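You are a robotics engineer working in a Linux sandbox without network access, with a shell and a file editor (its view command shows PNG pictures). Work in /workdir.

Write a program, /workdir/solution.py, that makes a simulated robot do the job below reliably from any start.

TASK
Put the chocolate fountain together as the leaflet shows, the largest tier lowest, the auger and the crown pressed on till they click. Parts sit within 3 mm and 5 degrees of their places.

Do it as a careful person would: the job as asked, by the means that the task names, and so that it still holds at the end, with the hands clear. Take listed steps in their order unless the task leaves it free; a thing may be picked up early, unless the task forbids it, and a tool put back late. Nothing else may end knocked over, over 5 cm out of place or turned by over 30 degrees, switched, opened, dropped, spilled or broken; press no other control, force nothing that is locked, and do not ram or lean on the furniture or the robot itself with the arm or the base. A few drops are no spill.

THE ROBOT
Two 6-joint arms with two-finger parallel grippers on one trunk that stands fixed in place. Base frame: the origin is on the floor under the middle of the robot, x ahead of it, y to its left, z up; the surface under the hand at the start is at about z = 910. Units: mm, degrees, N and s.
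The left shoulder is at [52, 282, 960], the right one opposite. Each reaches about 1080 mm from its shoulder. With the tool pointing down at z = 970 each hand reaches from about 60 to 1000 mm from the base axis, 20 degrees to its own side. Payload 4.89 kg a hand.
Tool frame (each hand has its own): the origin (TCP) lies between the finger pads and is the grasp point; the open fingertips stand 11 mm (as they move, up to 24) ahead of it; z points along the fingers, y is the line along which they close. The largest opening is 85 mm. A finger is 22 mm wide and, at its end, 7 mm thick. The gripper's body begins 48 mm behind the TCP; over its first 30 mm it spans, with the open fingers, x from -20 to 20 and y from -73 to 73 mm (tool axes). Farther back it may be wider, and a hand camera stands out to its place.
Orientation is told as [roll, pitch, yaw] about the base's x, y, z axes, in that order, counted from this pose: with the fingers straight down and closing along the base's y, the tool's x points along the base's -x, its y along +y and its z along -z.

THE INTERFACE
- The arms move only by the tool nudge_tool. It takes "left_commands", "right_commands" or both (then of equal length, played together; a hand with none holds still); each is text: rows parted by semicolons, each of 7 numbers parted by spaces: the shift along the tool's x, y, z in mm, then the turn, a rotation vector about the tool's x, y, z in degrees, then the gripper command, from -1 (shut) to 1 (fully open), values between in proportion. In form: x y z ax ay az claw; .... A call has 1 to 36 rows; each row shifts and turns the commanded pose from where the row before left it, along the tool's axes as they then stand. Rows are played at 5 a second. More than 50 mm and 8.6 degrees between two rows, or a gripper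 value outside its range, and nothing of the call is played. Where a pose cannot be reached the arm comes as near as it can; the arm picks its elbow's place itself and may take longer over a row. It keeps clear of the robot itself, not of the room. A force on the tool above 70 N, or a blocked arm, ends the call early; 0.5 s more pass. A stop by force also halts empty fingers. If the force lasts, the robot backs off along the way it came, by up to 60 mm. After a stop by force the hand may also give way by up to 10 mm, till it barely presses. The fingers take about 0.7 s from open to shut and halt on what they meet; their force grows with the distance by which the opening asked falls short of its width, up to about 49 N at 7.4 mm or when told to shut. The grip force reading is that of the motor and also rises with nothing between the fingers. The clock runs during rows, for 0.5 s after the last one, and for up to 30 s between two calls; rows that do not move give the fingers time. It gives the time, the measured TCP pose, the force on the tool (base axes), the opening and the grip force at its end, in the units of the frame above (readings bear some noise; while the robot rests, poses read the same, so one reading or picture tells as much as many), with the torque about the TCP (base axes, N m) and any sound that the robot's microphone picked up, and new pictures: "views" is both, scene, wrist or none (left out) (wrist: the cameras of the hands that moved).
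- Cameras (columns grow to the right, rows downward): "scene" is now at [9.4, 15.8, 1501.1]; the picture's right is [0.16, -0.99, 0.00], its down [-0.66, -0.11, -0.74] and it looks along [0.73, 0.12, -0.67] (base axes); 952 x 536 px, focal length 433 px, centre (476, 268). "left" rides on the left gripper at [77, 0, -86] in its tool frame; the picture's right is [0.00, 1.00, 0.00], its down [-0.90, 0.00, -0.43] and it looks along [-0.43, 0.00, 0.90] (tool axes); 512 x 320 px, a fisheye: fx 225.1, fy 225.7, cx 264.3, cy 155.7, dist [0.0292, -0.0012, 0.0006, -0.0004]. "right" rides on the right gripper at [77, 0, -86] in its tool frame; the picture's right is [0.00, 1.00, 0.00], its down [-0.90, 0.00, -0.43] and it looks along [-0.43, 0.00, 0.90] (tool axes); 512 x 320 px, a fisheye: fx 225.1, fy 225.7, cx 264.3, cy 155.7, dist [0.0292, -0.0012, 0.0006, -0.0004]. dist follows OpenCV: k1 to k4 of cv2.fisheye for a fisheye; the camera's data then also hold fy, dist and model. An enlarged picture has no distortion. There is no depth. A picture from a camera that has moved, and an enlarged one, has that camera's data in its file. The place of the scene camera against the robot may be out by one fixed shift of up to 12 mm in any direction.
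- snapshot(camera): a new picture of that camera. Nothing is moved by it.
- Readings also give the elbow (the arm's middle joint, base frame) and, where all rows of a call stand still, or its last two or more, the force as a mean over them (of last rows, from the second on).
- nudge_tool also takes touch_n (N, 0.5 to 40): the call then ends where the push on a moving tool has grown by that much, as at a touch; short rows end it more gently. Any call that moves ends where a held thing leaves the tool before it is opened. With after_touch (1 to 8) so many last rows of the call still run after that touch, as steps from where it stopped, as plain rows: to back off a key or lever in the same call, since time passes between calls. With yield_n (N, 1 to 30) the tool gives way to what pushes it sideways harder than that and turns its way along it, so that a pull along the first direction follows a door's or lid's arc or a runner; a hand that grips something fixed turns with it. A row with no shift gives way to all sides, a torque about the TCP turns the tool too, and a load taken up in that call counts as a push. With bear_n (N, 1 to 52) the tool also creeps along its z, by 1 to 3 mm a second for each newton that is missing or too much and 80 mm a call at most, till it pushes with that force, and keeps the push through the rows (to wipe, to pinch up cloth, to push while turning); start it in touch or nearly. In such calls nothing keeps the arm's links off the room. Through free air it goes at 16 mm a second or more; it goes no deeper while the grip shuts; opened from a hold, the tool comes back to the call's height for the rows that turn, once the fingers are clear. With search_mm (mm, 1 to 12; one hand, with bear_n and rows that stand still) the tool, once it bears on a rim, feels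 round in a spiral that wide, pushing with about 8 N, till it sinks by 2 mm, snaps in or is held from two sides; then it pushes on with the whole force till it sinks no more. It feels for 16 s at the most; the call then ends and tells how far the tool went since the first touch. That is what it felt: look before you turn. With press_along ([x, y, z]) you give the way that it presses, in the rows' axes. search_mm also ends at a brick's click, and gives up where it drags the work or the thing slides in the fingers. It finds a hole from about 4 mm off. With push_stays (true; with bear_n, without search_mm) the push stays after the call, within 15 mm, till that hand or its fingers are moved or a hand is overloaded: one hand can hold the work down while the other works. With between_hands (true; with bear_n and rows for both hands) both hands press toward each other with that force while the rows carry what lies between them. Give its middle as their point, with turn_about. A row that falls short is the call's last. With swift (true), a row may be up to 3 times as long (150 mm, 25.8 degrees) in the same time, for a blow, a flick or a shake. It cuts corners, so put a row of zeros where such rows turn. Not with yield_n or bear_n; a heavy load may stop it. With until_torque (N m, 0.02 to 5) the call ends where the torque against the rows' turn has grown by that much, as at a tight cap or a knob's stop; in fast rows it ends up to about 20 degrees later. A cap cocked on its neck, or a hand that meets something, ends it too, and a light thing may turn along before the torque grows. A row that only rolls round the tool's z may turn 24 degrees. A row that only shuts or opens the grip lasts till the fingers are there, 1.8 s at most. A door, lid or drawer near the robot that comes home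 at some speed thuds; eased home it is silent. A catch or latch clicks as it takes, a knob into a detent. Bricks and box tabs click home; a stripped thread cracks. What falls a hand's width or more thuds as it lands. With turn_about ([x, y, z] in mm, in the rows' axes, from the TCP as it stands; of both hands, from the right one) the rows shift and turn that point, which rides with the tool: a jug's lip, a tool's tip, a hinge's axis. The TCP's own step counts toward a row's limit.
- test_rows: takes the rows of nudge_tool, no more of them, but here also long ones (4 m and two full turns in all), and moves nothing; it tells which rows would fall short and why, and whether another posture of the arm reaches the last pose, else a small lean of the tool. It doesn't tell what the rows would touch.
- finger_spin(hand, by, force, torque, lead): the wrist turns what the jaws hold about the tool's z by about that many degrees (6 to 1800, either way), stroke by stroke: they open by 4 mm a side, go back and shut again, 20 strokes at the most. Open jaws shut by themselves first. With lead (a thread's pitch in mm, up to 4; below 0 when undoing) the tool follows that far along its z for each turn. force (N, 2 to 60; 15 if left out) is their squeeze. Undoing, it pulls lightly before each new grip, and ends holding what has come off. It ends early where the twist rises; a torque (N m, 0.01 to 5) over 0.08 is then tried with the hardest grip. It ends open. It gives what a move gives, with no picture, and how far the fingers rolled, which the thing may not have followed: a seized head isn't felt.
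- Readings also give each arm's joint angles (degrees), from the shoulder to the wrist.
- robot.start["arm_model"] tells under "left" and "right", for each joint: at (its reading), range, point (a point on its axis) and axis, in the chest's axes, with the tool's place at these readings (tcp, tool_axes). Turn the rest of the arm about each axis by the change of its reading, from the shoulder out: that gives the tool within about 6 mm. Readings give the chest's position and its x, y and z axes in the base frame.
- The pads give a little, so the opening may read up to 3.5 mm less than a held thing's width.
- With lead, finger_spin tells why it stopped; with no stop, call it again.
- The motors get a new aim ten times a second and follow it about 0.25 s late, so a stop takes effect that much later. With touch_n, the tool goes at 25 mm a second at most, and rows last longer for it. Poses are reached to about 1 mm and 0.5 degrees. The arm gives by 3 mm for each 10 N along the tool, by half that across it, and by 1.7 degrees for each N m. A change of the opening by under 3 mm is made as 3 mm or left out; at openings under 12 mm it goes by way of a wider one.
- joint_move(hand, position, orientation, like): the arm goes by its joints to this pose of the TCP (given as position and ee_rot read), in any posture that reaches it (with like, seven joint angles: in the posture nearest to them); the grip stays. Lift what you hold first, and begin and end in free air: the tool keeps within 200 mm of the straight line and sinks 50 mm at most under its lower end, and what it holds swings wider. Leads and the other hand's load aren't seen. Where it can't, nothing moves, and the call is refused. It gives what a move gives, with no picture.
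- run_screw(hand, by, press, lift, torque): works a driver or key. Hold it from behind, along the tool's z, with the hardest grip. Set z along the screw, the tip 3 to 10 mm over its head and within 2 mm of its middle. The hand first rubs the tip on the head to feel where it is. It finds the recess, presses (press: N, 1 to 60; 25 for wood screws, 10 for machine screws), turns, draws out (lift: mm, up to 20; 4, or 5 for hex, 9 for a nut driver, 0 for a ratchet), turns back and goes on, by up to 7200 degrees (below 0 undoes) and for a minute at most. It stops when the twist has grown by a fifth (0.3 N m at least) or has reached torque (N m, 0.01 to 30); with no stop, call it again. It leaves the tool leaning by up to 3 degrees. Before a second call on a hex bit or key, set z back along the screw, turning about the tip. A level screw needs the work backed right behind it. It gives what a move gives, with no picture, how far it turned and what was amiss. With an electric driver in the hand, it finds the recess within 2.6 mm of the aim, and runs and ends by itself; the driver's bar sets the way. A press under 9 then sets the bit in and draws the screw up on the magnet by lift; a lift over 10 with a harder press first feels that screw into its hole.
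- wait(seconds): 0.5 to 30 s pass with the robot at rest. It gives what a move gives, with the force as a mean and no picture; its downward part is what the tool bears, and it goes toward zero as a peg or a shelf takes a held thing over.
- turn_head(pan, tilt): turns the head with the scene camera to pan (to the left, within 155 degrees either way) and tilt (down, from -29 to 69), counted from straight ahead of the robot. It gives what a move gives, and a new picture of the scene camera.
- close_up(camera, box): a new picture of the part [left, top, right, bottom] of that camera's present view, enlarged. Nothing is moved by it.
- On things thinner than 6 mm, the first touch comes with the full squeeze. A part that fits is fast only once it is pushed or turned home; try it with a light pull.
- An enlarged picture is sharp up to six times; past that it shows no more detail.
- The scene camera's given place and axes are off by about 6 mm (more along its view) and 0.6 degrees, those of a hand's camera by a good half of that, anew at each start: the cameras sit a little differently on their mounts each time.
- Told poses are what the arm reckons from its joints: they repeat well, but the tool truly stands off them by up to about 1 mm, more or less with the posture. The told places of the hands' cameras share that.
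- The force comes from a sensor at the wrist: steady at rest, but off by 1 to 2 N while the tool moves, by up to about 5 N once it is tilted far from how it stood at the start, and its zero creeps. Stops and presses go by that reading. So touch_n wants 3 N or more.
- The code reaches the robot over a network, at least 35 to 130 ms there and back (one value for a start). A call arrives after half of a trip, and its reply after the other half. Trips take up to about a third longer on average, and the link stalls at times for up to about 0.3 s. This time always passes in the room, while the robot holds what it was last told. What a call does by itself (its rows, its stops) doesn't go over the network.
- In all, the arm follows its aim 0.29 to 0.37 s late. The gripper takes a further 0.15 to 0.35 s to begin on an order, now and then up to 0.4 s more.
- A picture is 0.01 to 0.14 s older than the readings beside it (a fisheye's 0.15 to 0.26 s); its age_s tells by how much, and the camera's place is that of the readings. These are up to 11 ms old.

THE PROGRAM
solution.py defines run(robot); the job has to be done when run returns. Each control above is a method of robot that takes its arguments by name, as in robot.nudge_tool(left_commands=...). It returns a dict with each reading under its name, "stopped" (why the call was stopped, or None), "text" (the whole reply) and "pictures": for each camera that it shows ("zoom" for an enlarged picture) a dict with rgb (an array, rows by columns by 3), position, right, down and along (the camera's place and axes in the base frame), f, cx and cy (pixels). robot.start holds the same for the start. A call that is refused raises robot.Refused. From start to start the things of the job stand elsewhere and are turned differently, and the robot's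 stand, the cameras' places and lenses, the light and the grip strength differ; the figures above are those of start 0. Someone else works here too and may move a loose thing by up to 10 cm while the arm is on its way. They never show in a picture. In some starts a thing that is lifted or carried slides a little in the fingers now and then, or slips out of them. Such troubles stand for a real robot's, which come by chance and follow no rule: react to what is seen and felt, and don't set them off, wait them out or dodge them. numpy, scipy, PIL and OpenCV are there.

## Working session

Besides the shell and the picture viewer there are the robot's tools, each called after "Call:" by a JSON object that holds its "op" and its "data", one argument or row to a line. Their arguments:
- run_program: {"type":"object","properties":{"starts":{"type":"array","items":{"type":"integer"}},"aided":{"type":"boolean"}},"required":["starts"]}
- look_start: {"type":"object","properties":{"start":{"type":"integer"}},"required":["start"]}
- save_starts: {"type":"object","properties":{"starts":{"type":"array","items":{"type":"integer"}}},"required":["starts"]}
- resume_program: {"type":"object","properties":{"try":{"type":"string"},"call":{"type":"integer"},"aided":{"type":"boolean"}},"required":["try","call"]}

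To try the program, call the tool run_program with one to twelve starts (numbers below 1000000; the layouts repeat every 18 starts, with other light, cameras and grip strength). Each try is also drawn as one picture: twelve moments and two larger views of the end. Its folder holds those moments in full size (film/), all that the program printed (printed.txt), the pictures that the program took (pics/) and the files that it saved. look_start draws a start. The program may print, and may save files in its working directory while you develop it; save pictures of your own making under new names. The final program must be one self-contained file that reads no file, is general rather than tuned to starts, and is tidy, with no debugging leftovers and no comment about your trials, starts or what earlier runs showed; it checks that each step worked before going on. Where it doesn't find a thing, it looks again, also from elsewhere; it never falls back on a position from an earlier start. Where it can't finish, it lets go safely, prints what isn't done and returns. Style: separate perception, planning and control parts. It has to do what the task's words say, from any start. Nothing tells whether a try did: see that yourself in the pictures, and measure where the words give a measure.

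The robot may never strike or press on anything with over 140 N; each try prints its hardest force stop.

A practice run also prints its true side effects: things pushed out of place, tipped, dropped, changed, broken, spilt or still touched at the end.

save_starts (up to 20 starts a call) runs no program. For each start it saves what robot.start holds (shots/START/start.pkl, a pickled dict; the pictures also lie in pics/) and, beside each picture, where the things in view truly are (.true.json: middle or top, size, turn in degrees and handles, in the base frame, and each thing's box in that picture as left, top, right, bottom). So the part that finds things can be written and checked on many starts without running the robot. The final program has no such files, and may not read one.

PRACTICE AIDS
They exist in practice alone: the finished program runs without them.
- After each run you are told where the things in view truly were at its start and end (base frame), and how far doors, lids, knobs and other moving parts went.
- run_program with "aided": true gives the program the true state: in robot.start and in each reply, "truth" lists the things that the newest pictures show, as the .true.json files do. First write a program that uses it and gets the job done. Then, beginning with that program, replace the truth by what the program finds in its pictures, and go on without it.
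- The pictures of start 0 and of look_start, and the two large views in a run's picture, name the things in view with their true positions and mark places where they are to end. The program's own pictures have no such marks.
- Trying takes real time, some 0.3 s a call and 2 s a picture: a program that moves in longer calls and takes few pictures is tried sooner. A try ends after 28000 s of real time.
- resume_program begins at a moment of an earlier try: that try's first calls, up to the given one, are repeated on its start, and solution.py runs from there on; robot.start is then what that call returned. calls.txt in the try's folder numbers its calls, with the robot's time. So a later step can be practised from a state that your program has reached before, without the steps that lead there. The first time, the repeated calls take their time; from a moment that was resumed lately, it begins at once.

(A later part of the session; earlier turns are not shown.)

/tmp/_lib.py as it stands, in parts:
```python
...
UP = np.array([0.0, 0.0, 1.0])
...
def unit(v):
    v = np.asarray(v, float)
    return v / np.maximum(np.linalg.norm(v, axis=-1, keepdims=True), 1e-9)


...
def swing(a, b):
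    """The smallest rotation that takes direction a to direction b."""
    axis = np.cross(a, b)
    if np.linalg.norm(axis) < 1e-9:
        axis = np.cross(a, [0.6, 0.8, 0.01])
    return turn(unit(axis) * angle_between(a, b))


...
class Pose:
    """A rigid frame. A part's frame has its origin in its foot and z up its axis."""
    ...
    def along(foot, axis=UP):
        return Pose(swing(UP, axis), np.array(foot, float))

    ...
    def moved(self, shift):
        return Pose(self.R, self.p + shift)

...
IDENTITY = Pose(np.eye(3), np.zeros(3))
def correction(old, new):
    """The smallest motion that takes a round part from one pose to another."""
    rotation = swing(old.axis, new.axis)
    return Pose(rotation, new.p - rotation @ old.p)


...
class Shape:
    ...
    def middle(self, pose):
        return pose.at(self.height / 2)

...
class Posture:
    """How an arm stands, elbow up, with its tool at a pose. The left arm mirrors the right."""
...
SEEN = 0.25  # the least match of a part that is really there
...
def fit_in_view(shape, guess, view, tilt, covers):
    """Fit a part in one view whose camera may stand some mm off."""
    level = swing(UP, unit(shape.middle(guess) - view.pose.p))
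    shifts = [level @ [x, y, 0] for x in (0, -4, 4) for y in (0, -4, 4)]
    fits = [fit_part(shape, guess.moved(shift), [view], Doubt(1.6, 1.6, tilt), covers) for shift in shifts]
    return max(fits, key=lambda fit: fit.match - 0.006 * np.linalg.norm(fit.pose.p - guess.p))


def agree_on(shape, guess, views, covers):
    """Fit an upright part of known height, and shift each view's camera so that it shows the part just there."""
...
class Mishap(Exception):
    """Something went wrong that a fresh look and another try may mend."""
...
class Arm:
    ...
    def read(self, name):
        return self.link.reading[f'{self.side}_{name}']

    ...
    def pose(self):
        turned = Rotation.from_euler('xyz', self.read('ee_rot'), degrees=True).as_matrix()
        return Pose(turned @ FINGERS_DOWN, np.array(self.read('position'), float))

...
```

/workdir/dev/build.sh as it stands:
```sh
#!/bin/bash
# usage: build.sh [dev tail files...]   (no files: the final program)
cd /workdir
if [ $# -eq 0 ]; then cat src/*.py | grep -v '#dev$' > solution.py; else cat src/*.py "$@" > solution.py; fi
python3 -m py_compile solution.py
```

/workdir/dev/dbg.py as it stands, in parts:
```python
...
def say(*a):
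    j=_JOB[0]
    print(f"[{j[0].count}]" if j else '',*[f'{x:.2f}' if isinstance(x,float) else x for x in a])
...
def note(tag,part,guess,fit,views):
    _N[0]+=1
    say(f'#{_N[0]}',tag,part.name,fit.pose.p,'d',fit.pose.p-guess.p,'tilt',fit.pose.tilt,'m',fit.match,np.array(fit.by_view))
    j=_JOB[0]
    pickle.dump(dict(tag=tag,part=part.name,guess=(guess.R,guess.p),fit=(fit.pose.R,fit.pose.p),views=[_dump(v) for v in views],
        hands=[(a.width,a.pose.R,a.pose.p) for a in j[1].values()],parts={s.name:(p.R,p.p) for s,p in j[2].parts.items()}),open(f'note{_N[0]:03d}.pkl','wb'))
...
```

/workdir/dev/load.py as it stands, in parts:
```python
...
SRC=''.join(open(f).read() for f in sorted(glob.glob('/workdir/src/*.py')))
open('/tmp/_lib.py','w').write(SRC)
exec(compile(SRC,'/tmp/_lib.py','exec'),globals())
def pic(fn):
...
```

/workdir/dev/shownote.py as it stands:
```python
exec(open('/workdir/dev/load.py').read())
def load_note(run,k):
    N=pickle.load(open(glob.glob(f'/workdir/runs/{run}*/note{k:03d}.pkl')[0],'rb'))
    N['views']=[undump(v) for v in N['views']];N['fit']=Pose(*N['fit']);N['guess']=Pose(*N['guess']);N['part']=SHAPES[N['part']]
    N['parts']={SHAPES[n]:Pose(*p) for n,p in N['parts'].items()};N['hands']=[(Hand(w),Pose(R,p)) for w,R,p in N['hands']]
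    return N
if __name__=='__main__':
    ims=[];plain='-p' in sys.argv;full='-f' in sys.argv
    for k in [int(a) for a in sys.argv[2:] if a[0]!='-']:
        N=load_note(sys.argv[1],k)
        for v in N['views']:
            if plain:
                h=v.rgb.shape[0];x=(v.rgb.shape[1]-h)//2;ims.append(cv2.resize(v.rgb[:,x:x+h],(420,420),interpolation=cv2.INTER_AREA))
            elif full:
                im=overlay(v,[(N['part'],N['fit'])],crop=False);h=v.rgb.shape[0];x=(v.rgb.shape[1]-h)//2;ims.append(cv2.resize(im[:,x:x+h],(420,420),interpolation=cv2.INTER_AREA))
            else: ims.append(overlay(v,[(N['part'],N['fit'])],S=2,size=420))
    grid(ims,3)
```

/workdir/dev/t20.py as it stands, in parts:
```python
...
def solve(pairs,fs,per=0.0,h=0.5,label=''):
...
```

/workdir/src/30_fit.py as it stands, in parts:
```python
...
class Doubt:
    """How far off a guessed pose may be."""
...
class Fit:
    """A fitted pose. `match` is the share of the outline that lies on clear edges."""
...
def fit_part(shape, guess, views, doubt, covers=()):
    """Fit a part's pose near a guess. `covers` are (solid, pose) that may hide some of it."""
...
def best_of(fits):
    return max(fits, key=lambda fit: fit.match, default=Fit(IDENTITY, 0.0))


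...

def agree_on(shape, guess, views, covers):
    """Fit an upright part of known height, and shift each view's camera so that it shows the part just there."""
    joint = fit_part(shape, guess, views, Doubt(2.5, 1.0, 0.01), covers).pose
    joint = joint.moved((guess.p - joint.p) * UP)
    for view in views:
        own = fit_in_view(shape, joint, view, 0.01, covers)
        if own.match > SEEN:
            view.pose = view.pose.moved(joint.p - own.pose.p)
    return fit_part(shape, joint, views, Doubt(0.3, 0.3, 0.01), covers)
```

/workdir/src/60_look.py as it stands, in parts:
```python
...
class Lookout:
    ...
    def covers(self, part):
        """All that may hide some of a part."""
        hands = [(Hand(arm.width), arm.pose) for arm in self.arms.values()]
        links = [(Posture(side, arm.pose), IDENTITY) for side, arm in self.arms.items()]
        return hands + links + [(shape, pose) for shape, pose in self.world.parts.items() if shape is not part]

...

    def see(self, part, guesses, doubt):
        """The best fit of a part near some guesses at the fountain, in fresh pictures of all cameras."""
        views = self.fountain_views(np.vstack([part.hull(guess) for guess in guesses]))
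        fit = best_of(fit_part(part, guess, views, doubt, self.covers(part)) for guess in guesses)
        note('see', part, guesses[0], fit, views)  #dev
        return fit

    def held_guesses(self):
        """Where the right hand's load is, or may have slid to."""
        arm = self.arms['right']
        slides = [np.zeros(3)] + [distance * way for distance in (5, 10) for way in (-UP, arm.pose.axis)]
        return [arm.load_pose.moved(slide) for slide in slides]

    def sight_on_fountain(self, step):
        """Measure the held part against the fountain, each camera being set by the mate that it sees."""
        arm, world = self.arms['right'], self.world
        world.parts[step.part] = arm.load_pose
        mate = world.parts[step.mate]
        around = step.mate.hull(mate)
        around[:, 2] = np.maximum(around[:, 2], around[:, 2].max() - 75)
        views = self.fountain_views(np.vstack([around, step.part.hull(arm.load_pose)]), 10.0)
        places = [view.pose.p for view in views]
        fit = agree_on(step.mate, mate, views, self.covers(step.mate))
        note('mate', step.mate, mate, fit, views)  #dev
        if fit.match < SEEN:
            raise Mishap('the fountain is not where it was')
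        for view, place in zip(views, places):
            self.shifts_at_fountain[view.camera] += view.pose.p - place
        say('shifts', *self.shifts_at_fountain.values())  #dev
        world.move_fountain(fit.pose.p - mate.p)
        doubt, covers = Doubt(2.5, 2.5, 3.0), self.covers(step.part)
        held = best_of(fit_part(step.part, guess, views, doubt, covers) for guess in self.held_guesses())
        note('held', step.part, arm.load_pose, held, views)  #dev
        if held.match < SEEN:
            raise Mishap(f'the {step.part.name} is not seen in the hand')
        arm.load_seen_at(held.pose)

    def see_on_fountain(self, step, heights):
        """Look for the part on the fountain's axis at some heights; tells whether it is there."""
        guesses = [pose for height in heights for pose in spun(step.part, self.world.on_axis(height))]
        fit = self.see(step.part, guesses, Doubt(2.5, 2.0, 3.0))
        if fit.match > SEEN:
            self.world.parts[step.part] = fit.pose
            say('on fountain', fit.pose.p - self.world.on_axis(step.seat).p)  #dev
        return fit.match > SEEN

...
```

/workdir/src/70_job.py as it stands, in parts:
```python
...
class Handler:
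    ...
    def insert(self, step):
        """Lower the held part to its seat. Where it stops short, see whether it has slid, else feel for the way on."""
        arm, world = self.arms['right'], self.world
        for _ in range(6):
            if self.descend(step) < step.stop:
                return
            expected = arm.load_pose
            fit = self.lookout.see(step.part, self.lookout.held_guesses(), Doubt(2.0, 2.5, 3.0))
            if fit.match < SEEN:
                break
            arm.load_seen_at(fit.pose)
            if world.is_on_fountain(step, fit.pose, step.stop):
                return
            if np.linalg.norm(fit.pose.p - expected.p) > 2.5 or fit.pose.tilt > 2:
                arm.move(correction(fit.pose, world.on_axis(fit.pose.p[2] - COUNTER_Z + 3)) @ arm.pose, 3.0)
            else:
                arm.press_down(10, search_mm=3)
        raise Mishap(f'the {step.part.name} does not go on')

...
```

```bash
cd /workdir && cat > dev/t24.py <<'EOF'
exec(open('/workdir/dev/shownote.py').read().split("if __name__")[0])
def tri(shape,guess,views,tilt,covers):
    A=np.zeros((3,3));m=np.zeros(3);a=np.zeros(3);F=[]
    for v in views:
        f=fit_in_view(shape,guess,v,tilt,covers);F.append(f)
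        if f.match>SEEN:
            s=unit(shape.middle(f.pose)-v.pose.p);W=f.match**2*(np.eye(3)-0.95*np.outer(s,s))
            A+=W;m+=W@shape.middle(f.pose);a+=W@f.pose.axis
    m=np.linalg.solve(A,m);a=unit(np.linalg.solve(A,a))
    res=[f"{v.camera} {(shape.middle(f.pose)-m)@swing(UP,unit(m-v.pose.p))} {(np.degrees(f.pose.axis-a))[:2]} {f.match:.2f}" for v,f in zip(views,F)]
    return Pose.along(m-a*shape.height/2,a),res
run=sys.argv[1]
for k in map(int,sys.argv[2:]):
    N=load_note(run,k);H=load_note(run,k+1);part=N['part']
    links=[(Posture(s,h[1]),IDENTITY) for s,h in zip(('left','right'),N['hands'])]
    cov=lambda part:N['hands']+links+[(s,p) for s,p in N['parts'].items() if s is not part]
    V=N['views'];f=agree_on(part,N['guess'],V,cov(part))
    p,res=tri(H['part'],H['fit'],V,1.5,cov(H['part']))
    print(k,H['part'].name,'tri-joint',p.p-H['fit'].p,'tri-kin',p.p-H['guess'].p,round(p.tilt,2));print('     ',*res)
EOF
python3 dev/t24.py 017_start115 2 6 12 18 24 26 69 71;  python3 dev/t24.py 017_start119 14 18 25 31 36; python3 dev/shownote.py 017_start115 25 19
```

```text
2 bowl tri-joint [0.54 0.31 0.35] tri-kin [-0.21  0.06  1.06] 0.71
      scene [ 0.32 -0.78 -1.06] [-0.22  0.06] 0.64 left [-0.13 -0.16  0.24] [ 0.16 -0.29] 0.49 right [-0.96  0.31 -1.91] [-0.07  0.06] 0.62
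6 auger tri-joint [-0.    0.1   0.12] tri-kin [-0.53 -0.16  0.17] 0.29
      scene [ 0.06 -0.36 -0.1 ] [ 0.11 -0.27] 0.45 left [ 0.09  0.1  -0.49] [-0.06  0.27] 0.44 right [-0.16  0.19 -0.33] [0.17 0.13] 0.45
12 tower tri-joint [ 0.36 -0.1  -0.62] tri-kin [ 1.37 -0.6  -1.1 ] 0.94
      scene [ 0.25 -0.47 -0.54] [ 0.59 -0.5 ] 0.63 left [ 0.08  0.27 -0.67] [-0.11 -0.45] 0.51 right [-0.81  0.47  0.15] [0.8  0.31] 0.40
18 large tier tri-joint [ 1.44 -0.65 -0.55] tri-kin [2.11 0.09 0.19] 0.36
      scene [ 0.09 -0.22 -2.52] [-0.44  0.17] 0.66 left [ 0.36  0.21 -0.36] [ 0.11 -0.23] 0.62 right [ 0.15  0.16 -2.38] [-0.06  0.15] 0.45
24 medium tier tri-joint [ 2.05 -0.89 -0.69] tri-kin [-1.06 -0.77  0.72] 0.23
      scene [ 0.13 -0.41 -3.07] [-0.36  0.2 ] 0.68 left [ 0.47 -0.06 -0.4 ] [ 0.06 -0.27] 0.62 right [-0.48  0.19 -3.39] [0.03 0.03] 0.49
26 medium tier tri-joint [ 2.92 -1.36 -1.4 ] tri-kin [ 1.76 -0.71 -0.88] 0.67
      scene [ 0.74 -0.71 -4.29] [-0.2   0.06] 0.68 left [ 0.6   0.29 -0.59] [ 0.06 -0.38] 0.68 right [-0.94  0.   -3.73] [-0.01  0.13] 0.50
69 medium tier tri-joint [ 1.97 -0.83 -0.73] tri-kin [ 1.09 -0.14 -1.26] 0.51
      scene [ 0.16 -0.39 -3.18] [-0.39  0.14] 0.66 left [ 0.41 -0.06 -0.3 ] [ 0.1  -0.28] 0.64 right [-0.49  0.12 -3.53] [-0.21  0.15] 0.48
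71 medium tier tri-joint [ 3.2  -1.6  -0.86] tri-kin [ 1.67 -1.14 -0.64] 0.4
      scene [ 0.46 -0.51 -3.99] [-0.22  0.01] 0.64 left [ 0.47  0.21 -1.39] [ 0.07 -0.31] 0.69 right [-0.35 -0.03 -3.6 ] [-0.03  0.17] 0.52
14 large tier tri-joint [ 0.78 -0.45 -0.17] tri-kin [-1.23  0.03 -0.05] 0.39
      scene [ 0.23 -0.27 -1.02] [-0.09 -0.05] 0.62 left [ 0.22  0.44 -0.83] [0.   0.12] 0.68 right [ 0.25 -0.08 -0.92] [ 0.24 -0.05] 0.60
18 medium tier tri-joint [-0.26  0.32  0.33] tri-kin [-1.43 -0.42  0.3 ] 0.3
      scene [ 0.19 -0.24 -0.71] [-0.02 -0.01] 0.71 left [ 0.22 -0.12 -0.42] [-0.    0.12] 0.65 right [-0.42 -0.06 -2.4 ] [0.27 0.  ] 0.62
25 small tier tri-joint [0.05 0.14 0.22] tri-kin [-0.92 -0.19 -0.65] 0.4
      scene [ 0.13 -0.24 -0.17] [ 0.05 -0.05] 0.71 left [ 0.01 -0.22  0.86] [-0.   -0.16] 0.68 right [-0.48  0.08 -2.78] [0.08 0.02] 0.66
31 guide tri-joint [ 0.02 -0.08 -0.06] tri-kin [ 0.01  0.07 -0.13] 0.36
      scene [0.04 0.   0.18] [ 0.13 -0.38] 0.46 left [0.   0.27 1.02] [-0.06 -0.19] 0.36 right [0.05 0.04 1.14] [0.28 0.13] 0.57
36 crown tri-joint [ 0.09 -0.08 -0.08] tri-kin [-1.14 -0.17 -0.1 ] 0.39
      scene [-0.02  0.03  0.22] [ 0.12 -0.05] 0.73 left [-0.05  0.05  0.83] [-0.02 -0.32] 0.63 right [0.03 0.04 0.74] [0.08 0.  ] 0.78
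```

View /workdir/pics/a.png

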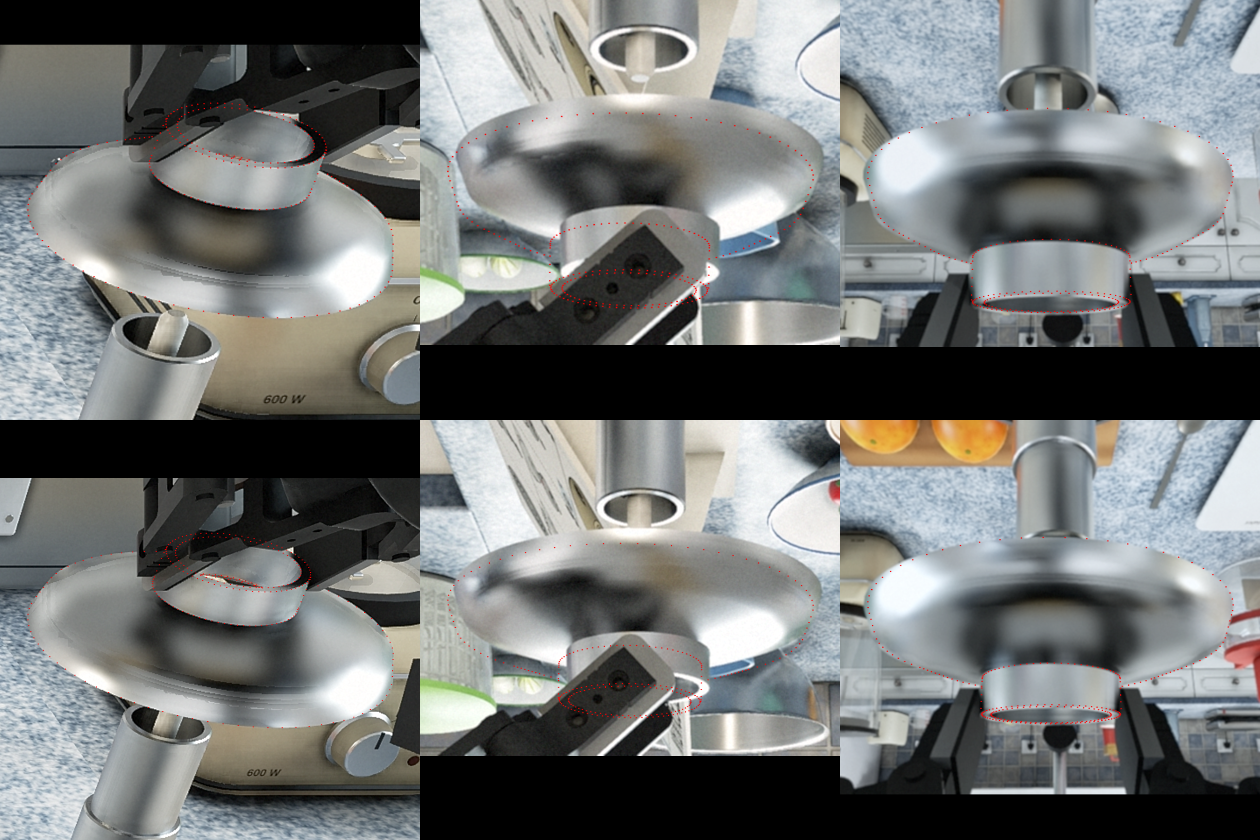

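```bash
cd /workdir && python3 - <<'EOF'
def sub(fn,a,b,n=1):
    s=open(fn).read(); assert s.count(a)>=1,(fn,a); open(fn,'w').write(s.replace(a,b,n))
s=open('src/30_fit.py').read()
s=s[:s.index('def agree_on(')]+'''def triangulate(shape, rough, views, tilt, covers):
    """Refine a fit to where the lines of sight cross, each view being fitted alone.

    Returns the fit, and (view, pose) for each view that shows the part.
    """
    own = [(view, fit_in_view(shape, rough.pose, view, tilt, covers)) for view in views]
    say('   own', *[f'{view.camera} {fit.pose.p - rough.pose.p} {fit.match:.2f}' for view, fit in own])  #dev
    own = [(view, fit) for view, fit in own if fit.match > SEEN]
    poses = [rough.pose] + [fit.pose for _, fit in own]
    middles, axes = np.array([shape.middle(pose) for pose in poses]), np.array([pose.axis for pose in poses])
    sights = [unit(shape.middle(fit.pose) - view.pose.p) for view, fit in own]
    across = np.array([np.eye(3)] + [np.eye(3) - 0.97 * np.outer(sight, sight) for sight in sights])
    trust = np.array([0.03] + [fit.match for _, fit in own]) ** 2
    misses = np.zeros(len(poses))
    for _ in range(4):
        weights = across * (trust / (1 + (misses / 2.5) ** 2))[:, None, None]
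        middle, axis = (np.linalg.solve(weights.sum(0), np.einsum('nij,nj->i', weights, v)) for v in (middles, axes))
        misses = np.linalg.norm(np.einsum('nij,nj->ni', across, middles - middle), axis=1)
    pose = correction(rough.pose, Pose.along(middle - unit(axis) * shape.height / 2, unit(axis))) @ rough.pose
    agreeing = sorted((fit.match for (_, fit), miss in zip(own, misses[1:]) if miss < 4), reverse=True)
    return Fit(pose, max([rough.match, *agreeing[1:]])), [(view, fit.pose) for view, fit in own]


def fit_near(shape, guesses, views, doubt, covers):
    """The best fit of a part near some guesses, in views from different sides."""
    rough = best_of(fit_part(shape, guess, views, doubt, covers) for guess in guesses)
    return triangulate(shape, rough, views, 1.5, covers)[0]


def agree_on(shape, guess, views, covers):
    """Fit an upright part of known height. Returns the fit, and by camera the shift that makes it show the part there."""
    rough = fit_part(shape, guess, views, Doubt(2.5, 1.0, 0.01), covers)
    fit, own = triangulate(shape, rough, views, 0.01, covers)
    pose = guess.moved((fit.pose.p - guess.p) * [1, 1, 0])
    return Fit(pose, fit.match), {view.camera: pose.p - seen.p for view, seen in own}
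'''
open('src/30_fit.py','w').write(s)
sub('src/60_look.py','''        fit = best_of(fit_part(part, guess, views, doubt, self.covers(part)) for guess in guesses)
        note('see\'''','''        fit = fit_near(part, guesses, views, Doubt(2.5, 2.3, 3.0), self.covers(part))
        note('see\'''')
sub('src/60_look.py','def see(self, part, guesses, doubt):','def see(self, part, guesses):')
sub('src/60_look.py','self.see(step.part, guesses, Doubt(2.5, 2.0, 3.0))','self.see(step.part, guesses)')
sub('src/70_job.py','self.lookout.held_guesses(), Doubt(2.0, 2.5, 3.0))','self.lookout.held_guesses())')
sub('src/60_look.py','''        places = [view.pose.p for view in views]
        fit = agree_on(step.mate, mate, views, self.covers(step.mate))
        note('mate', step.mate, mate, fit, views)  #dev
        if fit.match < SEEN:
            raise Mishap('the fountain is not where it was')
        for view, place in zip(views, places):
            self.shifts_at_fountain[view.camera] += view.pose.p - place
''','''        fit, shifts = agree_on(step.mate, mate, views, self.covers(step.mate))
        note('mate', step.mate, mate, fit, views)  #dev
        if fit.match < SEEN:
            raise Mishap('the fountain is not where it was')
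        for view in views:
            view.pose = view.pose.moved(shifts.get(view.camera, 0))
            self.shifts_at_fountain[view.camera] += shifts.get(view.camera, 0)
''')
sub('src/60_look.py','''        doubt, covers = Doubt(2.5, 2.5, 3.0), self.covers(step.part)
        held = best_of(fit_part(step.part, guess, views, doubt, covers) for guess in self.held_guesses())
''','''        held = fit_near(step.part, self.held_guesses(), views, Doubt(2.5, 2.5, 3.0), self.covers(step.part))
''')
sub('dev/load.py',"exec(compile(SRC","say=lambda *a:None;note=say\nexec(compile(SRC")
EOF
cat > dev/t23.py <<'EOF'
exec(open('/workdir/dev/shownote.py').read().split("if __name__")[0])
run=sys.argv[1]
for k in map(int,sys.argv[2:]):
    N=load_note(run,k);H=load_note(run,k+1);part=N['part']
    links=[(Posture(s,h[1]),IDENTITY) for s,h in zip(('left','right'),N['hands'])]
    cov=lambda part:N['hands']+links+[(s,p) for s,p in N['parts'].items() if s is not part]
    V=N['views'];t=time.time()
    f,sh=agree_on(part,N['guess'],V,cov(part))
    for v in V: v.pose=v.pose.moved(sh.get(v.camera,0))
    h=fit_near(H['part'],[H['guess']],V,Doubt(2.5,2.5,3),cov(H['part']))
    print(k,part.name,f.pose.p-N['fit'].p,round(f.match,2),*sh.values(),'| held',h.pose.p-H['fit'].p-(f.pose.p-N['fit'].p),round(h.pose.tilt,2),round(h.match,2),round(time.time()-t,1))
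EOF
python3 dev/t23.py 017_start115 2 6 12 18 24 26 69 71;  python3 dev/t23.py 017_start119 14 18 25 31 36; dev/build.sh dev/dbg.py
```

```text
2 base [ 1.16 -0.45  0.01] 0.45 [ 1.79 -0.77 -0.56] [ 0.78 -3.55  3.59] | held [0.1  0.61 0.29] 0.71 0.62 1.9
6 bowl [-0.02  0.02 -0.01] 0.46 [ 0.77 -0.43 -0.65] [-0.04  0.09  0.06] [ 0.03  0.04 -0.27] | held [-0.07  0.1   0.13] 0.29 0.45 2.0
12 auger [ 0.48  0.29 -0.04] 0.43 [ 0.71  0.16 -0.89] [ 0.51 -3.79  3.45] [ 0.73  0.23 -0.83] | held [ 0.58 -0.31 -0.72] 0.86 0.51 1.7
18 tower [ 0.58 -0.08 -0.01] 0.37 [ 1.15 -0.4  -0.36] [-0.07 -3.36  3.38] [ 0.99  0.01 -0.49] | held [ 1.52 -0.72 -0.59] 0.38 0.62 1.7
24 tower [0.41 0.02 0.08] 0.36 [ 0.96 -0.28 -0.27] [ 0.24 -3.4   3.24] [ 0.45 -0.01  0.1 ] | held [ 2.1  -0.93 -0.82] 0.22 0.62 1.7
26 tower [0.11 0.07 0.01] 0.34 [ 0.32 -0.06 -1.18] [ 0.29 -3.26  3.38] [ 0.17  0.07 -0.  ] | held [ 3.16 -1.45 -1.42] 0.67 0.63 1.5
69 tower [0.45 0.05 0.01] 0.35 [ 1.02 -0.28 -0.36] [ 0.54 -3.46  3.41] [ 0.5   0.03 -0.02] | held [ 2.05 -0.89 -0.78] 0.52 0.64 1.6
71 tower [0.48 0.04 0.02] 0.34 [ 1.16 -0.37 -0.39] [ 0.52 -2.39  4.49] [ 0.58  0.03 -0.07] | held [ 3.3  -1.68 -0.94] 0.39 0.64 1.6
14 tower [-0.01  0.02 -0.01] 0.53 [ 0.35 -0.2  -0.3 ] [-0.03 -0.16 -0.1 ] [ 0.04 -0.02 -0.1 ] | held [ 0.82 -0.51 -0.19] 0.39 0.62 2.0
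18 tower [ 0.01  0.01 -0.01] 0.54 [-0.08  0.08  0.04] [-0.   -0.14 -0.08] [-0.05 -0.02  0.04] | held [-0.2   0.29  0.31] 0.29 0.65 2.1
25 tower [ 0.03 -0.   -0.  ] 0.53 [ 0.47 -0.29 -0.28] [ 0.02 -0.54 -0.26] [-0.24  0.06  0.39] | held [0.1  0.12 0.19] 0.39 0.68 2.2
31 tower [-0.03  0.02 -0.02] 0.6 [ 0.22 -0.15 -0.16] [-0.04 -0.18 -0.09] [ 0.15  0.01 -0.43] | held [-0.02 -0.06 -0.  ] 0.37 0.49 1.6
36 small tier [-0.    0.01 -0.  ] 0.72 [ 0.2  -0.11 -0.14] [-0.01 -0.09 -0.06] [ 0.05  0.   -0.1 ] | held [ 0.07 -0.07 -0.06] 0.38 0.73 2.8
```

Call:
{"op": "run_program", "data": {
  "starts": [115,109,108,110],
  "aided": true
}}

```text
start 115: the program ran to its end; ended at 630 s after 291 calls; force stops 0; side effects: none; picture: runs/019_start115/film.png
truly, at the start (base frame, mm): fountain motor base middle [610.0, -358.0, 960.0], turned -80.0 degrees; fountain bowl middle [517.0, -152.0, 941.0], turned 19.0 degrees; fountain tower middle [798.0, 60.0, 932.0], turned -93.0 degrees; large tier middle [530.0, 22.0, 934.0], turned -90.0 degrees; medium tier middle [521.0, 162.0, 934.0], turned -90.0 degrees; small tier middle [513.0, 339.0, 933.0], turned 0.0 degrees; auger guide middle [673.0, 198.0, 928.0], turned 51.0 degrees; auger middle [640.0, 105.0, 1006.0], turned -90.0 degrees; fountain crown middle [648.0, 298.0, 938.0], turned 60.0 degrees; fountain parts board middle [570.0, 45.0, 922.0], turned -90.0 degrees
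truly, at the end (base frame, mm): fountain motor base middle [610.0, -358.0, 960.0], turned -80.0 degrees; fountain bowl middle [615.0, -357.0, 1002.0], turned 4.0 degrees; fountain tower middle [615.0, -357.0, 1074.0], turned -167.0 degrees; large tier middle [615.0, -357.0, 1055.0], turned -120.0 degrees; medium tier middle [615.0, -357.0, 1091.0], turned -134.0 degrees; small tier middle [615.0, -357.0, 1125.0], turned -50.0 degrees; auger guide middle [615.0, -357.0, 1166.0], turned 20.0 degrees; auger middle [615.0, -357.0, 1085.0], turned -114.0 degrees; fountain crown middle [615.0, -357.0, 1171.0], turned 15.0 degrees; leaflet middle [586.0, -675.0, 1043.0], turned -88.0 degrees
truly, parts that move: kitchen scale tare button slides from 0 (shut) to 2 (open) mm: -0 at the start, -0 to -0 on the way, -0 at the end; mixing left drawer slides from 0 (shut) to 355 (open) mm: 0 at the start, 0 to 0 on the way, 0 at the end; baking top drawer slides from 0 (shut) to 355 (open) mm: 0 at the start, 0 to 0 on the way, 0 at the end; baking second drawer slides from 0 (shut) to 355 (open) mm: 0 at the start, 0 to 0 on the way, 0 at the end; grounds drawer slides from 0 (shut) to 80 (open) mm: 0 at the start, 0 to 0 on the way, 0 at the end
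n scene [-0.03  0.07  0.09] 0.42 left [ 0.43 -1.14 -0.2 ] 0.37 right [-1.09  0.03  1.08] 0.50
[242] #37 mate tower [ 615.67 -358.38  984.  ] d [-0.34 -0.08  0.  ] tilt 0.00 m 0.42 []
[242] shifts [ 4.24 -2.16 -4.92] [-0.16 -4.17  2.62] [ 0.58 -0.31 -2.25]
[242]    own scene [ 0.06 -0.11 -0.13] 0.51 left [-0.11 -0.52  0.34] 0.20 right [-0.42  0.02  0.36] 0.41
[242] #38 held guide [ 612.9  -358.98 1198.3 ] d [-1.34 -0.96  0.07] tilt 0.73 m 0.41 []
[243] corrected [  2.77   0.61 -16.3 ] 0.73 left [ 0.52 -0.5   0.32] 0.24
[244] lower 240 False [  0.18   0.35 250.57] [-0.3 -0.2  0.6]
[249]    own scene [ 0.26 -0.32 -0.14] 0.78 left [-0.   -0.51 -0.27] 0.69 right [-0.06 -0.09  0.05] 0.83
[249] #39 see guide [ 615.21 -358.02 1160.32] d [-0.46  0.35 -0.68] tilt 0.75 m 0.82 []
[249] on fountain [-0.46  0.35  3.32]
[253] touched [-0.37 -0.12 -1.56]
[254] pressed [ 615.1 -358.4 1198.5] [-1.8 -1.1 50.1] None None
[255] eased [ 615.2 -358.4 1198.6] [ 0.4 -0.6  4.8]
[261]    own scene [ 0.1  -0.26 -0.17] 0.75 left [-0.41 -0.37 -0.17] 0.66 right [ 0.18  0.07 -0.12] 0.75
[261] #40 see guide [ 615.51 -357.97 1156.9 ] d [-0.16  0.41 -3.1 ] tilt 0.63 m 0.75 []
[261] on fountain [-0.16  0.41 -0.1 ]
[261] == crown
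[265] #41 confirm crown [648.4  297.97 921.49] d [ 0.83 -4.34  1.93] tilt 0.14 m 0.41 [0.69 0.1 ]
[265] own [648.39 297.95 921.51] 0.69
[265]   -> [649.99 299.44 919.  ]
[270] gripped right 51.60 48.10 [0.6 0.7 3.1] [-0.37 -0.03  0.32]
[276]    own scene [-0.04 -0.1   0.13] 0.69 left [-0.01  1.05  0.23] 0.64 right [-0.92  0.13  1.65] 0.48
[276] #42 mate small tier [ 615.86 -357.78 1110.4 ] d [0.19 0.6  0.  ] tilt 0.00 m 0.64 []
[276] shifts [ 4.28 -2.   -4.45] [-0.15 -5.16  2.98] [ 1.49 -0.38 -3.31]
[276]    own scene [ 0.17 -0.14 -0.06] 0.73 left [ 0.14 -0.2   0.24] 0.53 right [ 0.6   0.   -0.56] 0.70
[276] #43 held crown [ 613.95 -357.99 1202.3 ] d [-1.35 -0.04  0.48] tilt 0.16 m 0.70 []
[277] corrected [  1.9    0.21 -17.3 ] 0.16 left [ 0.5   0.21 -0.3 ] 0.16
[278] lower 243 True [  0.63  -0.01 243.79] [-0.6  0.6  2.5]
[279] lower 238 False [  0.76   0.09 243.79] [-0.8  0.8  2.3]
[280] HEARD snap
[280] pressed [ 614.4 -357.3 1190.6] [-2.2 -0.5 18. ] snap None
[281] eased [ 613.4 -357.2 1190.5] [1.4 0.2 6.1]
[287]    own scene [ 0.23 -0.01 -0.06] 0.72 left [ 0.08 -0.9  -0.32] 0.70 right [ 0.49 -0.34 -0.92] 0.77
[287] #44 see crown [ 615.4  -358.26 1152.54] d [-0.46 -0.48  0.54] tilt 0.24 m 0.72 []
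[287] on fountain [-0.46 -0.48  0.54]
The fountain is put together.

start 109: the program ran to its end; ended at 632 s after 306 calls; force stops 0; side effects: none; picture: runs/019_start109/film.png
truly, at the start (base frame, mm): fountain motor base middle [504.0, -374.0, 960.0], turned -93.0 degrees; fountain bowl middle [557.0, -176.0, 941.0], turned -63.0 degrees; fountain tower middle [758.0, -37.0, 949.0], turned -93.0 degrees; large tier middle [493.0, 16.0, 934.0], turned -91.0 degrees; medium tier middle [488.0, 156.0, 934.0], turned -91.0 degrees; small tier middle [484.0, 273.0, 934.0], turned -91.0 degrees; auger guide middle [608.0, 148.0, 928.0], turned 65.0 degrees; auger middle [605.0, 95.0, 1006.0], turned -91.0 degrees; fountain crown middle [583.0, 311.0, 938.0], turned 101.0 degrees; fountain parts board middle [533.0, 37.0, 922.0], turned -91.0 degrees; cream jug middle [760.0, 142.0, 960.0], turned 150.0 degrees; bean cup middle [727.0, 340.0, 948.0], turned -180.0 degrees; kitchen scale tare button middle [714.0, -135.0, 929.0], slid to -0.0 (shut 0.0, open 2.0); orange half middle [720.0, -354.0, 940.0], turned 90.0 degrees; dessert spoon middle [789.0, -222.0, 914.0], turned 178.0 degrees; orange half middle [732.0, -437.0, 940.0], turned 90.0 degrees
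truly, at the end (base frame, mm): fountain motor base middle [504.0, -375.0, 960.0], turned -93.0 degrees; fountain bowl middle [508.0, -375.0, 1002.0], turned -77.0 degrees; fountain tower middle [508.0, -375.0, 1074.0], turned -165.0 degrees; large tier middle [508.0, -374.0, 1055.0], turned -78.0 degrees; medium tier middle [508.0, -375.0, 1091.0], turned -56.0 degrees; small tier middle [508.0, -375.0, 1125.0], turned -136.0 degrees; auger guide middle [508.0, -375.0, 1166.0], turned 4.0 degrees; auger middle [508.0, -375.0, 1085.0], turned -123.0 degrees; fountain crown middle [508.0, -375.0, 1171.0], turned 59.0 degrees; leaflet middle [529.0, -682.0, 1043.0], turned -88.0 degrees
truly, parts that move: kitchen scale tare button slides from 0 (shut) to 2 (open) mm: -0 at the start, -0 to -0 on the way, -0 at the end; baking top drawer slides from 0 (shut) to 355 (open) mm: 0 at the start, 0 to 0 on the way, 0 at the end; mill crank turns from 0 (shut) to 360 (open) degrees: 0 at the start, 0 to 0 on the way, 0 at the end; press arm turns from -62 (shut) to 0 (open) degrees: -61.8 at the start, -61.8 to -61.8 on the way, -61.8 at the end; mixing left drawer slides from 0 (shut) to 355 (open) mm: 0 at the start, 0 to 0 on the way, 0 at the end; baking second drawer slides from 0 (shut) to 355 (open) mm: 0 at the start, 0 to 0 on the way, 0 at the end; grounds drawer slides from 0 (shut) to 80 (open) mm: 0 at the start, 0 to 0 on the way, 0 at the end
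.12 left [-0.97  0.85 -0.04] 0.12
[248] lower 240 False [ -0.19   0.11 250.74] [-0.9  0.8 -1.3]
[253]    own scene [ 0.42 -0.21 -0.23] 0.69 left [-0.01 -0.5  -0.17] 0.55 right [ 0.74 -0.05 -1.32] 0.66
[253] #36 see guide [ 508.63 -373.22 1160.5 ] d [-0.29  0.02 -0.5 ] tilt 0.26 m 0.66 []
[253] on fountain [-0.29  0.02  3.5 ]
[257] touched [-0.52  0.04  0.06]
[258] pressed [ 508.5 -373.1 1198.5] [-1.  -0.2 50.5] None None
[259] eased [ 508.7 -373.1 1198.5] [-1.3  1.   1.2]
[265]    own scene [ 0.12 -0.05 -0.04] 0.63 left [ 0.08 -0.49 -0.19] 0.57 right [ 0.22 -0.28 -0.89] 0.68
[265] #37 see guide [ 508.47 -373.15 1156.9 ] d [-0.46  0.09 -3.1 ] tilt 0.27 m 0.67 []
[265] on fountain [-0.46  0.09 -0.1 ]
[265] == crown
[269] #38 confirm crown [584.05 311.58 917.59] d [ 2.27  1.68 -1.72] tilt 0.10 m 0.53 [0.67 0.37]
[269] own [583.9  311.48 917.94] 0.73
[269]   -> [583.21 310.82 919.  ]
[274] gripped right 53.20 42.90 [-0.3  0.5  4.4] [ 0.61  0.44 -0.17]
[280]    own scene [-0.07 -0.03 -0.04] 0.70 left [-0.17  0.62  0.4 ] 0.69 right [ 0.47 -0.03  0.16] 0.59
[280] #39 mate small tier [ 508.67 -373.4  1110.4 ] d [-0.26 -0.16  0.  ] tilt 0.00 m 0.69 []
[280] shifts [-1.51  1.34  1.44] [0.94 2.19 0.84] [-0.57  0.67  1.07]
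[280]    own scene [-0.32  0.23  0.16] 0.73 left [ 0.09 -0.9  -0.17] 0.64 right [ 0.3   0.01 -0.24] 0.71
[280] #40 held crown [ 509.85 -373.56 1198.66] d [-0.17  0.32  0.46] tilt 0.14 m 0.71 []
[281] corrected [ -1.18   0.16 -13.66] 0.14 left [-0.28 -0.24 -0.56] 0.14
[282] lower 243 True [ -0.71   0.08 243.46] [0.8 0.1 4.3]
[283] lower 238 False [ -0.51   0.18 243.46] [0.8 0.1 2.8]
[284] pressed [ 506.1 -373.8 1190.8] [ 2.4 -0.6 19.6] None None
[285] eased [ 505.3 -374.1 1191. ] [ 3.1 -0.3  6.1]
[290]    own scene [ 0.55 -0.4  -0.24] 0.71 left [-0.05 -0.98 -0.46] 0.77 right [ 0.14 -0.02 -0.14] 0.86
[290] #41 see crown [ 508.93 -373.29 1153.64] d [0.26 0.11 1.64] tilt 0.10 m 0.78 []
[290] on fountain [0.26 0.11 1.64]
[294] touched [-0.67 -0.1  -0.18]
[295] HEARD snap
[295] pressed [ 510.3 -371.  1200.4] [ 7.2  8.  44.2] snap None
[296] STOPPED stopped in row 7 (right hand): the held thing left the tool; the commanded pose is now the measured one
[296] eased [ 511.2 -369.3 1204.8] [0.  4.5 6.8]
[302]    own scene [ 0.93 -0.44 -0.12] 0.69 left [ 0.75 -1.16 -0.67] 0.73 right [ 0.14 -0.04 -0.13] 0.75
[302] #42 see crown [ 508.53 -374.27 1152.46] d [-0.14 -0.87  0.46] tilt 0.05 m 0.73 []
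[302] on fountain [-0.14 -0.87  0.46]
The fountain is put together.

start 108: the program ran to its end; ended at 571 s after 276 calls; force stops 0; side effects: none; picture: runs/019_start108/film.png
truly, at the start (base frame, mm): fountain motor base middle [603.0, -236.0, 960.0], turned -90.0 degrees; fountain bowl middle [546.0, -29.0, 941.0], turned -174.0 degrees; fountain tower middle [654.0, 155.0, 1009.0], turned -90.0 degrees; large tier middle [544.0, 163.0, 934.0], turned -90.0 degrees; medium tier middle [512.0, 347.0, 934.0], turned 61.0 degrees; small tier middle [523.0, 485.0, 932.0], turned 147.0 degrees; auger guide middle [703.0, 58.0, 922.0], turned 54.0 degrees; auger middle [654.0, 245.0, 1006.0], turned -90.0 degrees; fountain crown middle [656.0, 317.0, 938.0], turned -34.0 degrees; fountain parts board middle [584.0, 185.0, 922.0], turned -90.0 degrees; orange half middle [770.0, -204.0, 940.0], turned 90.0 degrees; kitchen scale tare button middle [764.0, 15.0, 929.0], slid to -0.0 (shut 0.0, open 2.0)
truly, at the end (base frame, mm): fountain motor base middle [602.0, -236.0, 960.0], turned -90.0 degrees; fountain bowl middle [606.0, -237.0, 1002.0], turned 157.0 degrees; fountain tower middle [606.0, -236.0, 1074.0], turned -120.0 degrees; large tier middle [606.0, -236.0, 1055.0], turned -134.0 degrees; medium tier middle [606.0, -236.0, 1091.0], turned 16.0 degrees; small tier middle [606.0, -236.0, 1125.0], turned 80.0 degrees; auger guide middle [607.0, -236.0, 1166.0], turned 69.0 degrees; auger middle [607.0, -236.0, 1085.0], turned -153.0 degrees; fountain crown middle [606.0, -236.0, 1171.0], turned -83.0 degrees; leaflet middle [593.0, -553.0, 1043.0], turned -91.0 degrees
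truly, parts that move: kitchen scale tare button slides from 0 (shut) to 2 (open) mm: -0 at the start, -0 to -0 on the way, -0 at the end; baking top drawer slides from 0 (shut) to 355 (open) mm: 0 at the start, 0 to 0 on the way, 0 at the end; mill crank turns from 0 (shut) to 360 (open) degrees: 0 at the start, 0 to 0 on the way, 0 at the end; mixing left drawer slides from 0 (shut) to 355 (open) mm: 0 at the start, 0 to 0 on the way, 0 at the end; baking second drawer slides from 0 (shut) to 355 (open) mm: 0 at the start, 0 to 0 on the way, 0 at the end
.11] 0.25
[227]    own scene [-0.21 -0.02  0.01] 0.44 left [ 0.05 -0.19 -0.22] 0.31 right [-0.62  0.08  0.44] 0.37
[227] #38 mate tower [ 607.85 -235.92  984.  ] d [-0.19  0.04  0.  ] tilt 0.00 m 0.43 []
[227] shifts [-1.28  0.76  0.21] [1.82 4.31 2.05] [-1.88  0.   -1.2 ]
[227]    own scene [ 0.16 -0.03 -0.2 ] 0.47 left [0.19 0.18 0.25] 0.20 right [0.04 0.02 0.02] 0.50
[227] #39 held guide [ 608.7  -235.63 1181.47] d [ 0.26 -0.11 -0.64] tilt 0.36 m 0.47 []
[228] corrected [-0.85 -0.28  0.53] 0.36 left [0.25 0.72 0.63] 0.36
[229] lower 240 False [  0.05   0.78 251.77] [-0.4  1.  -3.2]
[234]    own scene [ 0.35 -0.2  -0.16] 0.78 left [ 0.16 -0.13  0.37] 0.68 right [ 0.03 -0.12 -0.28] 0.79
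[234] #40 see guide [ 607.71 -235.25 1161.72] d [-0.14  0.67 -0.28] tilt 0.62 m 0.78 []
[234] on fountain [-0.14  0.67  4.72]
[238] touched [-0.75  0.52  0.14]
[239] pressed [ 607.1 -235.9 1199.3] [ 0.9 -1.9 50.5] None None
[240] eased [ 607.6 -235.8 1199.4] [-0.9  0.   5.5]
[246]    own scene [ 0.28  0.1  -0.3 ] 0.76 left [0.1  0.05 0.16] 0.60 right [-1.13 -0.   -2.16] 0.73
[246] #41 see guide [ 607.16 -235.48 1156.95] d [-0.69  0.43 -5.05] tilt 0.38 m 0.73 []
[246] on fountain [-0.69  0.43 -0.05]
[246] == crown
[250] #42 confirm crown [658.59 319.03 919.71] d [ 2.75  2.31 -0.04] tilt 0.18 m 0.48 [0.76 0.13]
[250] own [658.52 318.95 919.76] 0.76
[250]   -> [659.35 319.8  919.  ]
[255] gripped right 52.50 39.60 [-2.4  0.  -1.4] [-0.61 -0.29  0.44]
[261]    own scene [-0.1   0.04  0.17] 0.69 left [-0.16  1.71  0.73] 0.56 right [-1.43 -0.22  0.36] 0.60
[261] #43 mate small tier [ 607.49 -235.9  1110.4 ] d [-0.36  0.01  0.  ] tilt 0.00 m 0.60 []
[261] shifts [-1.52  0.69  0.82] [1.64 2.58 2.1 ] [-0.79  0.19 -0.78]
[261]    own scene [-0.21  0.01  0.15] 0.62 left [-0.15 -0.9   0.27] 0.49 right [ 0.24  0.08 -0.14] 0.69
[261] #44 held crown [ 605.87 -235.42 1197.77] d [-3.15  1.07  0.67] tilt 0.15 m 0.62 []
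[262] corrected [  1.62  -0.48 -12.77] 0.15 left [ 0.32 -0.38 -0.47] 0.15
[263] lower 243 True [  0.14   0.22 243.97] [-0.6  0.4  0.9]
[264] lower 238 False [ -0.1    0.02 244.07] [-0.8 -0.1 -0.6]
[265] HEARD snap
[265] pressed [ 604.4 -236.  1190.5] [ 2.7  0.8 20.1] snap None
[266] eased [ 604.3 -236.  1190.5] [2.7 0.8 6.6]
[272]    own scene [ 0.37 -0.13 -0.2 ] 0.68 left [ 0.34 -0.29  0.11] 0.62 right [ 0.8  -0.13 -0.66] 0.75
[272] #45 see crown [ 607.7  -235.65 1152.62] d [0.21 0.25 0.62] tilt 0.07 m 0.68 []
[272] on fountain [0.21 0.25 0.62]
The fountain is put together.

start 110: the program ran to its end; ended at 646 s after 297 calls; force stops 0; side effects: none; picture: runs/019_start110/film.png
truly, at the start (base frame, mm): fountain motor base middle [644.0, -227.0, 960.0], turned -93.0 degrees; fountain bowl middle [688.0, -36.0, 941.0], turned -90.0 degrees; fountain tower middle [757.0, 130.0, 1009.0], turned -90.0 degrees; large tier middle [647.0, 137.0, 934.0], turned -90.0 degrees; medium tier middle [638.0, 277.0, 934.0], turned -90.0 degrees; small tier middle [585.0, 440.0, 931.0], turned 145.0 degrees; auger guide middle [759.0, 270.0, 928.0], turned -169.0 degrees; auger middle [757.0, 220.0, 1006.0], turned -90.0 degrees; fountain crown middle [719.0, 413.0, 938.0], turned 61.0 degrees; fountain parts board middle [687.0, 159.0, 922.0], turned -90.0 degrees
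truly, at the end (base frame, mm): fountain motor base middle [644.0, -227.0, 960.0], turned -93.0 degrees; fountain bowl middle [648.0, -228.0, 1002.0], turned -99.0 degrees; fountain tower middle [648.0, -228.0, 1074.0], turned -120.0 degrees; large tier middle [647.0, -228.0, 1055.0], turned -118.0 degrees; medium tier middle [648.0, -228.0, 1091.0], turned -151.0 degrees; small tier middle [648.0, -228.0, 1125.0], turned 77.0 degrees; auger guide middle [648.0, -228.0, 1166.0], turned 128.0 degrees; auger middle [648.0, -227.0, 1085.0], turned -96.0 degrees; fountain crown middle [648.0, -228.0, 1171.0], turned 0.0 degrees; leaflet middle [684.0, -554.0, 1043.0], turned -92.0 degrees
truly, parts that move: kitchen scale tare button slides from 0 (shut) to 2 (open) mm: -0 at the start, -0 to -0 on the way, -0 at the end; mixing left drawer slides from 0 (shut) to 355 (open) mm: 0 at the start, 0 to 0 on the way, 0 at the end; baking top drawer slides from 0 (shut) to 355 (open) mm: 0 at the start, 0 to 0 on the way, 0 at the end; baking second drawer slides from 0 (shut) to 355 (open) mm: 0 at the start, 0 to 0 on the way, 0 at the end; mill crank turns from 0 (shut) to 360 (open) degrees: 0 at the start, 0 to 0 on the way, 0 at the end
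228] on fountain [0.48 0.75 3.24]
[232] touched [-0.34  0.33  0.02]
[233] pressed [ 646.3 -227.9 1198.7] [-0.8 -0.2 49.7] None None
[234] eased [ 646.6 -227.7 1198.7] [-0.4  0.5  8.2]
[240]    own scene [ 0.35 -0.12 -0.32] 0.74 left [ 0.14 -0.33 -0.02] 0.59 right [-1.09 -0.11 -1.42] 0.75
[240] #34 see guide [ 646.58 -227.3  1156.93] d [-0.26  0.63 -3.07] tilt 0.33 m 0.74 []
[240] on fountain [-0.26  0.63 -0.07]
[240] == crown
[244] #35 confirm crown [718.02 413.08 918.73] d [ 0.04 -0.52  0.37] tilt 0.26 m 0.56 [0.66 0.4 ]
[244] own [718.22 413.06 918.4 ] 0.70
[244]   -> [717.96 412.98 919.  ]
[249] gripped left 52.00 44.80 [ 0.   0.2 -0.3] [0.09 0.51 0.2 ]
[253] put down [645.14  92.78 919.  ] [0.3 0.5 0.6]
[259] #36 confirm crown [647.34  93.07 917.89] d [ 2.2   0.29 -1.11] tilt 0.25 m 0.59 [0.67 0.48]
[259] own [647.09  92.81 918.61] 0.74
[259]   -> [646.94  92.73 919.  ]
[264] gripped right 53.70 45.90 [-0.3 -0.1  0.2] [-0.11  0.38 -0.2 ]
[271]    own scene [ 0.2  -0.1  -0.13] 0.63 left [0.03 0.3  0.2 ] 0.65 right [-2.02 -0.04  0.6 ] 0.67
[271] #37 mate small tier [ 645.95 -227.71 1110.4 ] d [-0.89  0.22  0.  ] tilt 0.00 m 0.65 []
[271] shifts [-1.05  0.15  0.78] [0.07 0.98 1.34] [-0.53  0.28  0.59]
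[271]    own scene [-0.15  0.13  0.06] 0.67 left [ 0.09 -0.81 -0.24] 0.59 right [ 0.28 -0.05 -0.3 ] 0.74
[271] #38 held crown [ 645.49 -228.2  1200.73] d [-0.37  0.08  0.73] tilt 0.77 m 0.68 []
[272] corrected [  0.46   0.49 -15.73] 0.77 left [-0.54 -0.11 -0.13] 0.09
[273] lower 243 True [  0.44   0.21 243.93] [-0.8  0.2  1.6]
[274] lower 238 False [  0.34   0.21 243.93] [-0.9  0.   0.9]
[275] pressed [ 646.7 -227.1 1187.9] [-0.5 -0.1 20.4] None None
[276] eased [ 646.7 -227.5 1188.2] [-0.9  0.   4.4]
[281]    own scene [ 0.41 -0.11 -0.24] 0.67 left [ 0.01 -0.44 -0.12] 0.69 right [ 0.2  -0.04 -0.37] 0.73
[281] #39 see crown [ 646.29 -227.61 1153.78] d [0.34 0.1  1.78] tilt 0.07 m 0.71 []
[281] on fountain [0.34 0.1  1.78]
[285] touched [ 0.55 -0.69 -0.12]
[286] HEARD snap
[286] pressed [ 646.8 -231.5 1203.6] [ 1.6 -7.7 40.6] snap None
[287] STOPPED stopped in row 2 (right hand): the held thing left the tool; the commanded pose is now the measured one
[287] eased [ 647.1 -229.1 1196.8] [-0.6  1.  -0.1]
[293]    own scene [ 0.25 -0.15 -0.17] 0.65 left [-0.04 -0.49 -0.18] 0.69 right [ 0.16  0.01 -0.25] 0.73
[293] #40 see crown [ 647.   -227.88 1152.64] d [ 1.05 -0.17  0.64] tilt 0.07 m 0.71 []
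[293] on fountain [ 1.05 -0.17  0.64]
The fountain is put together.
```

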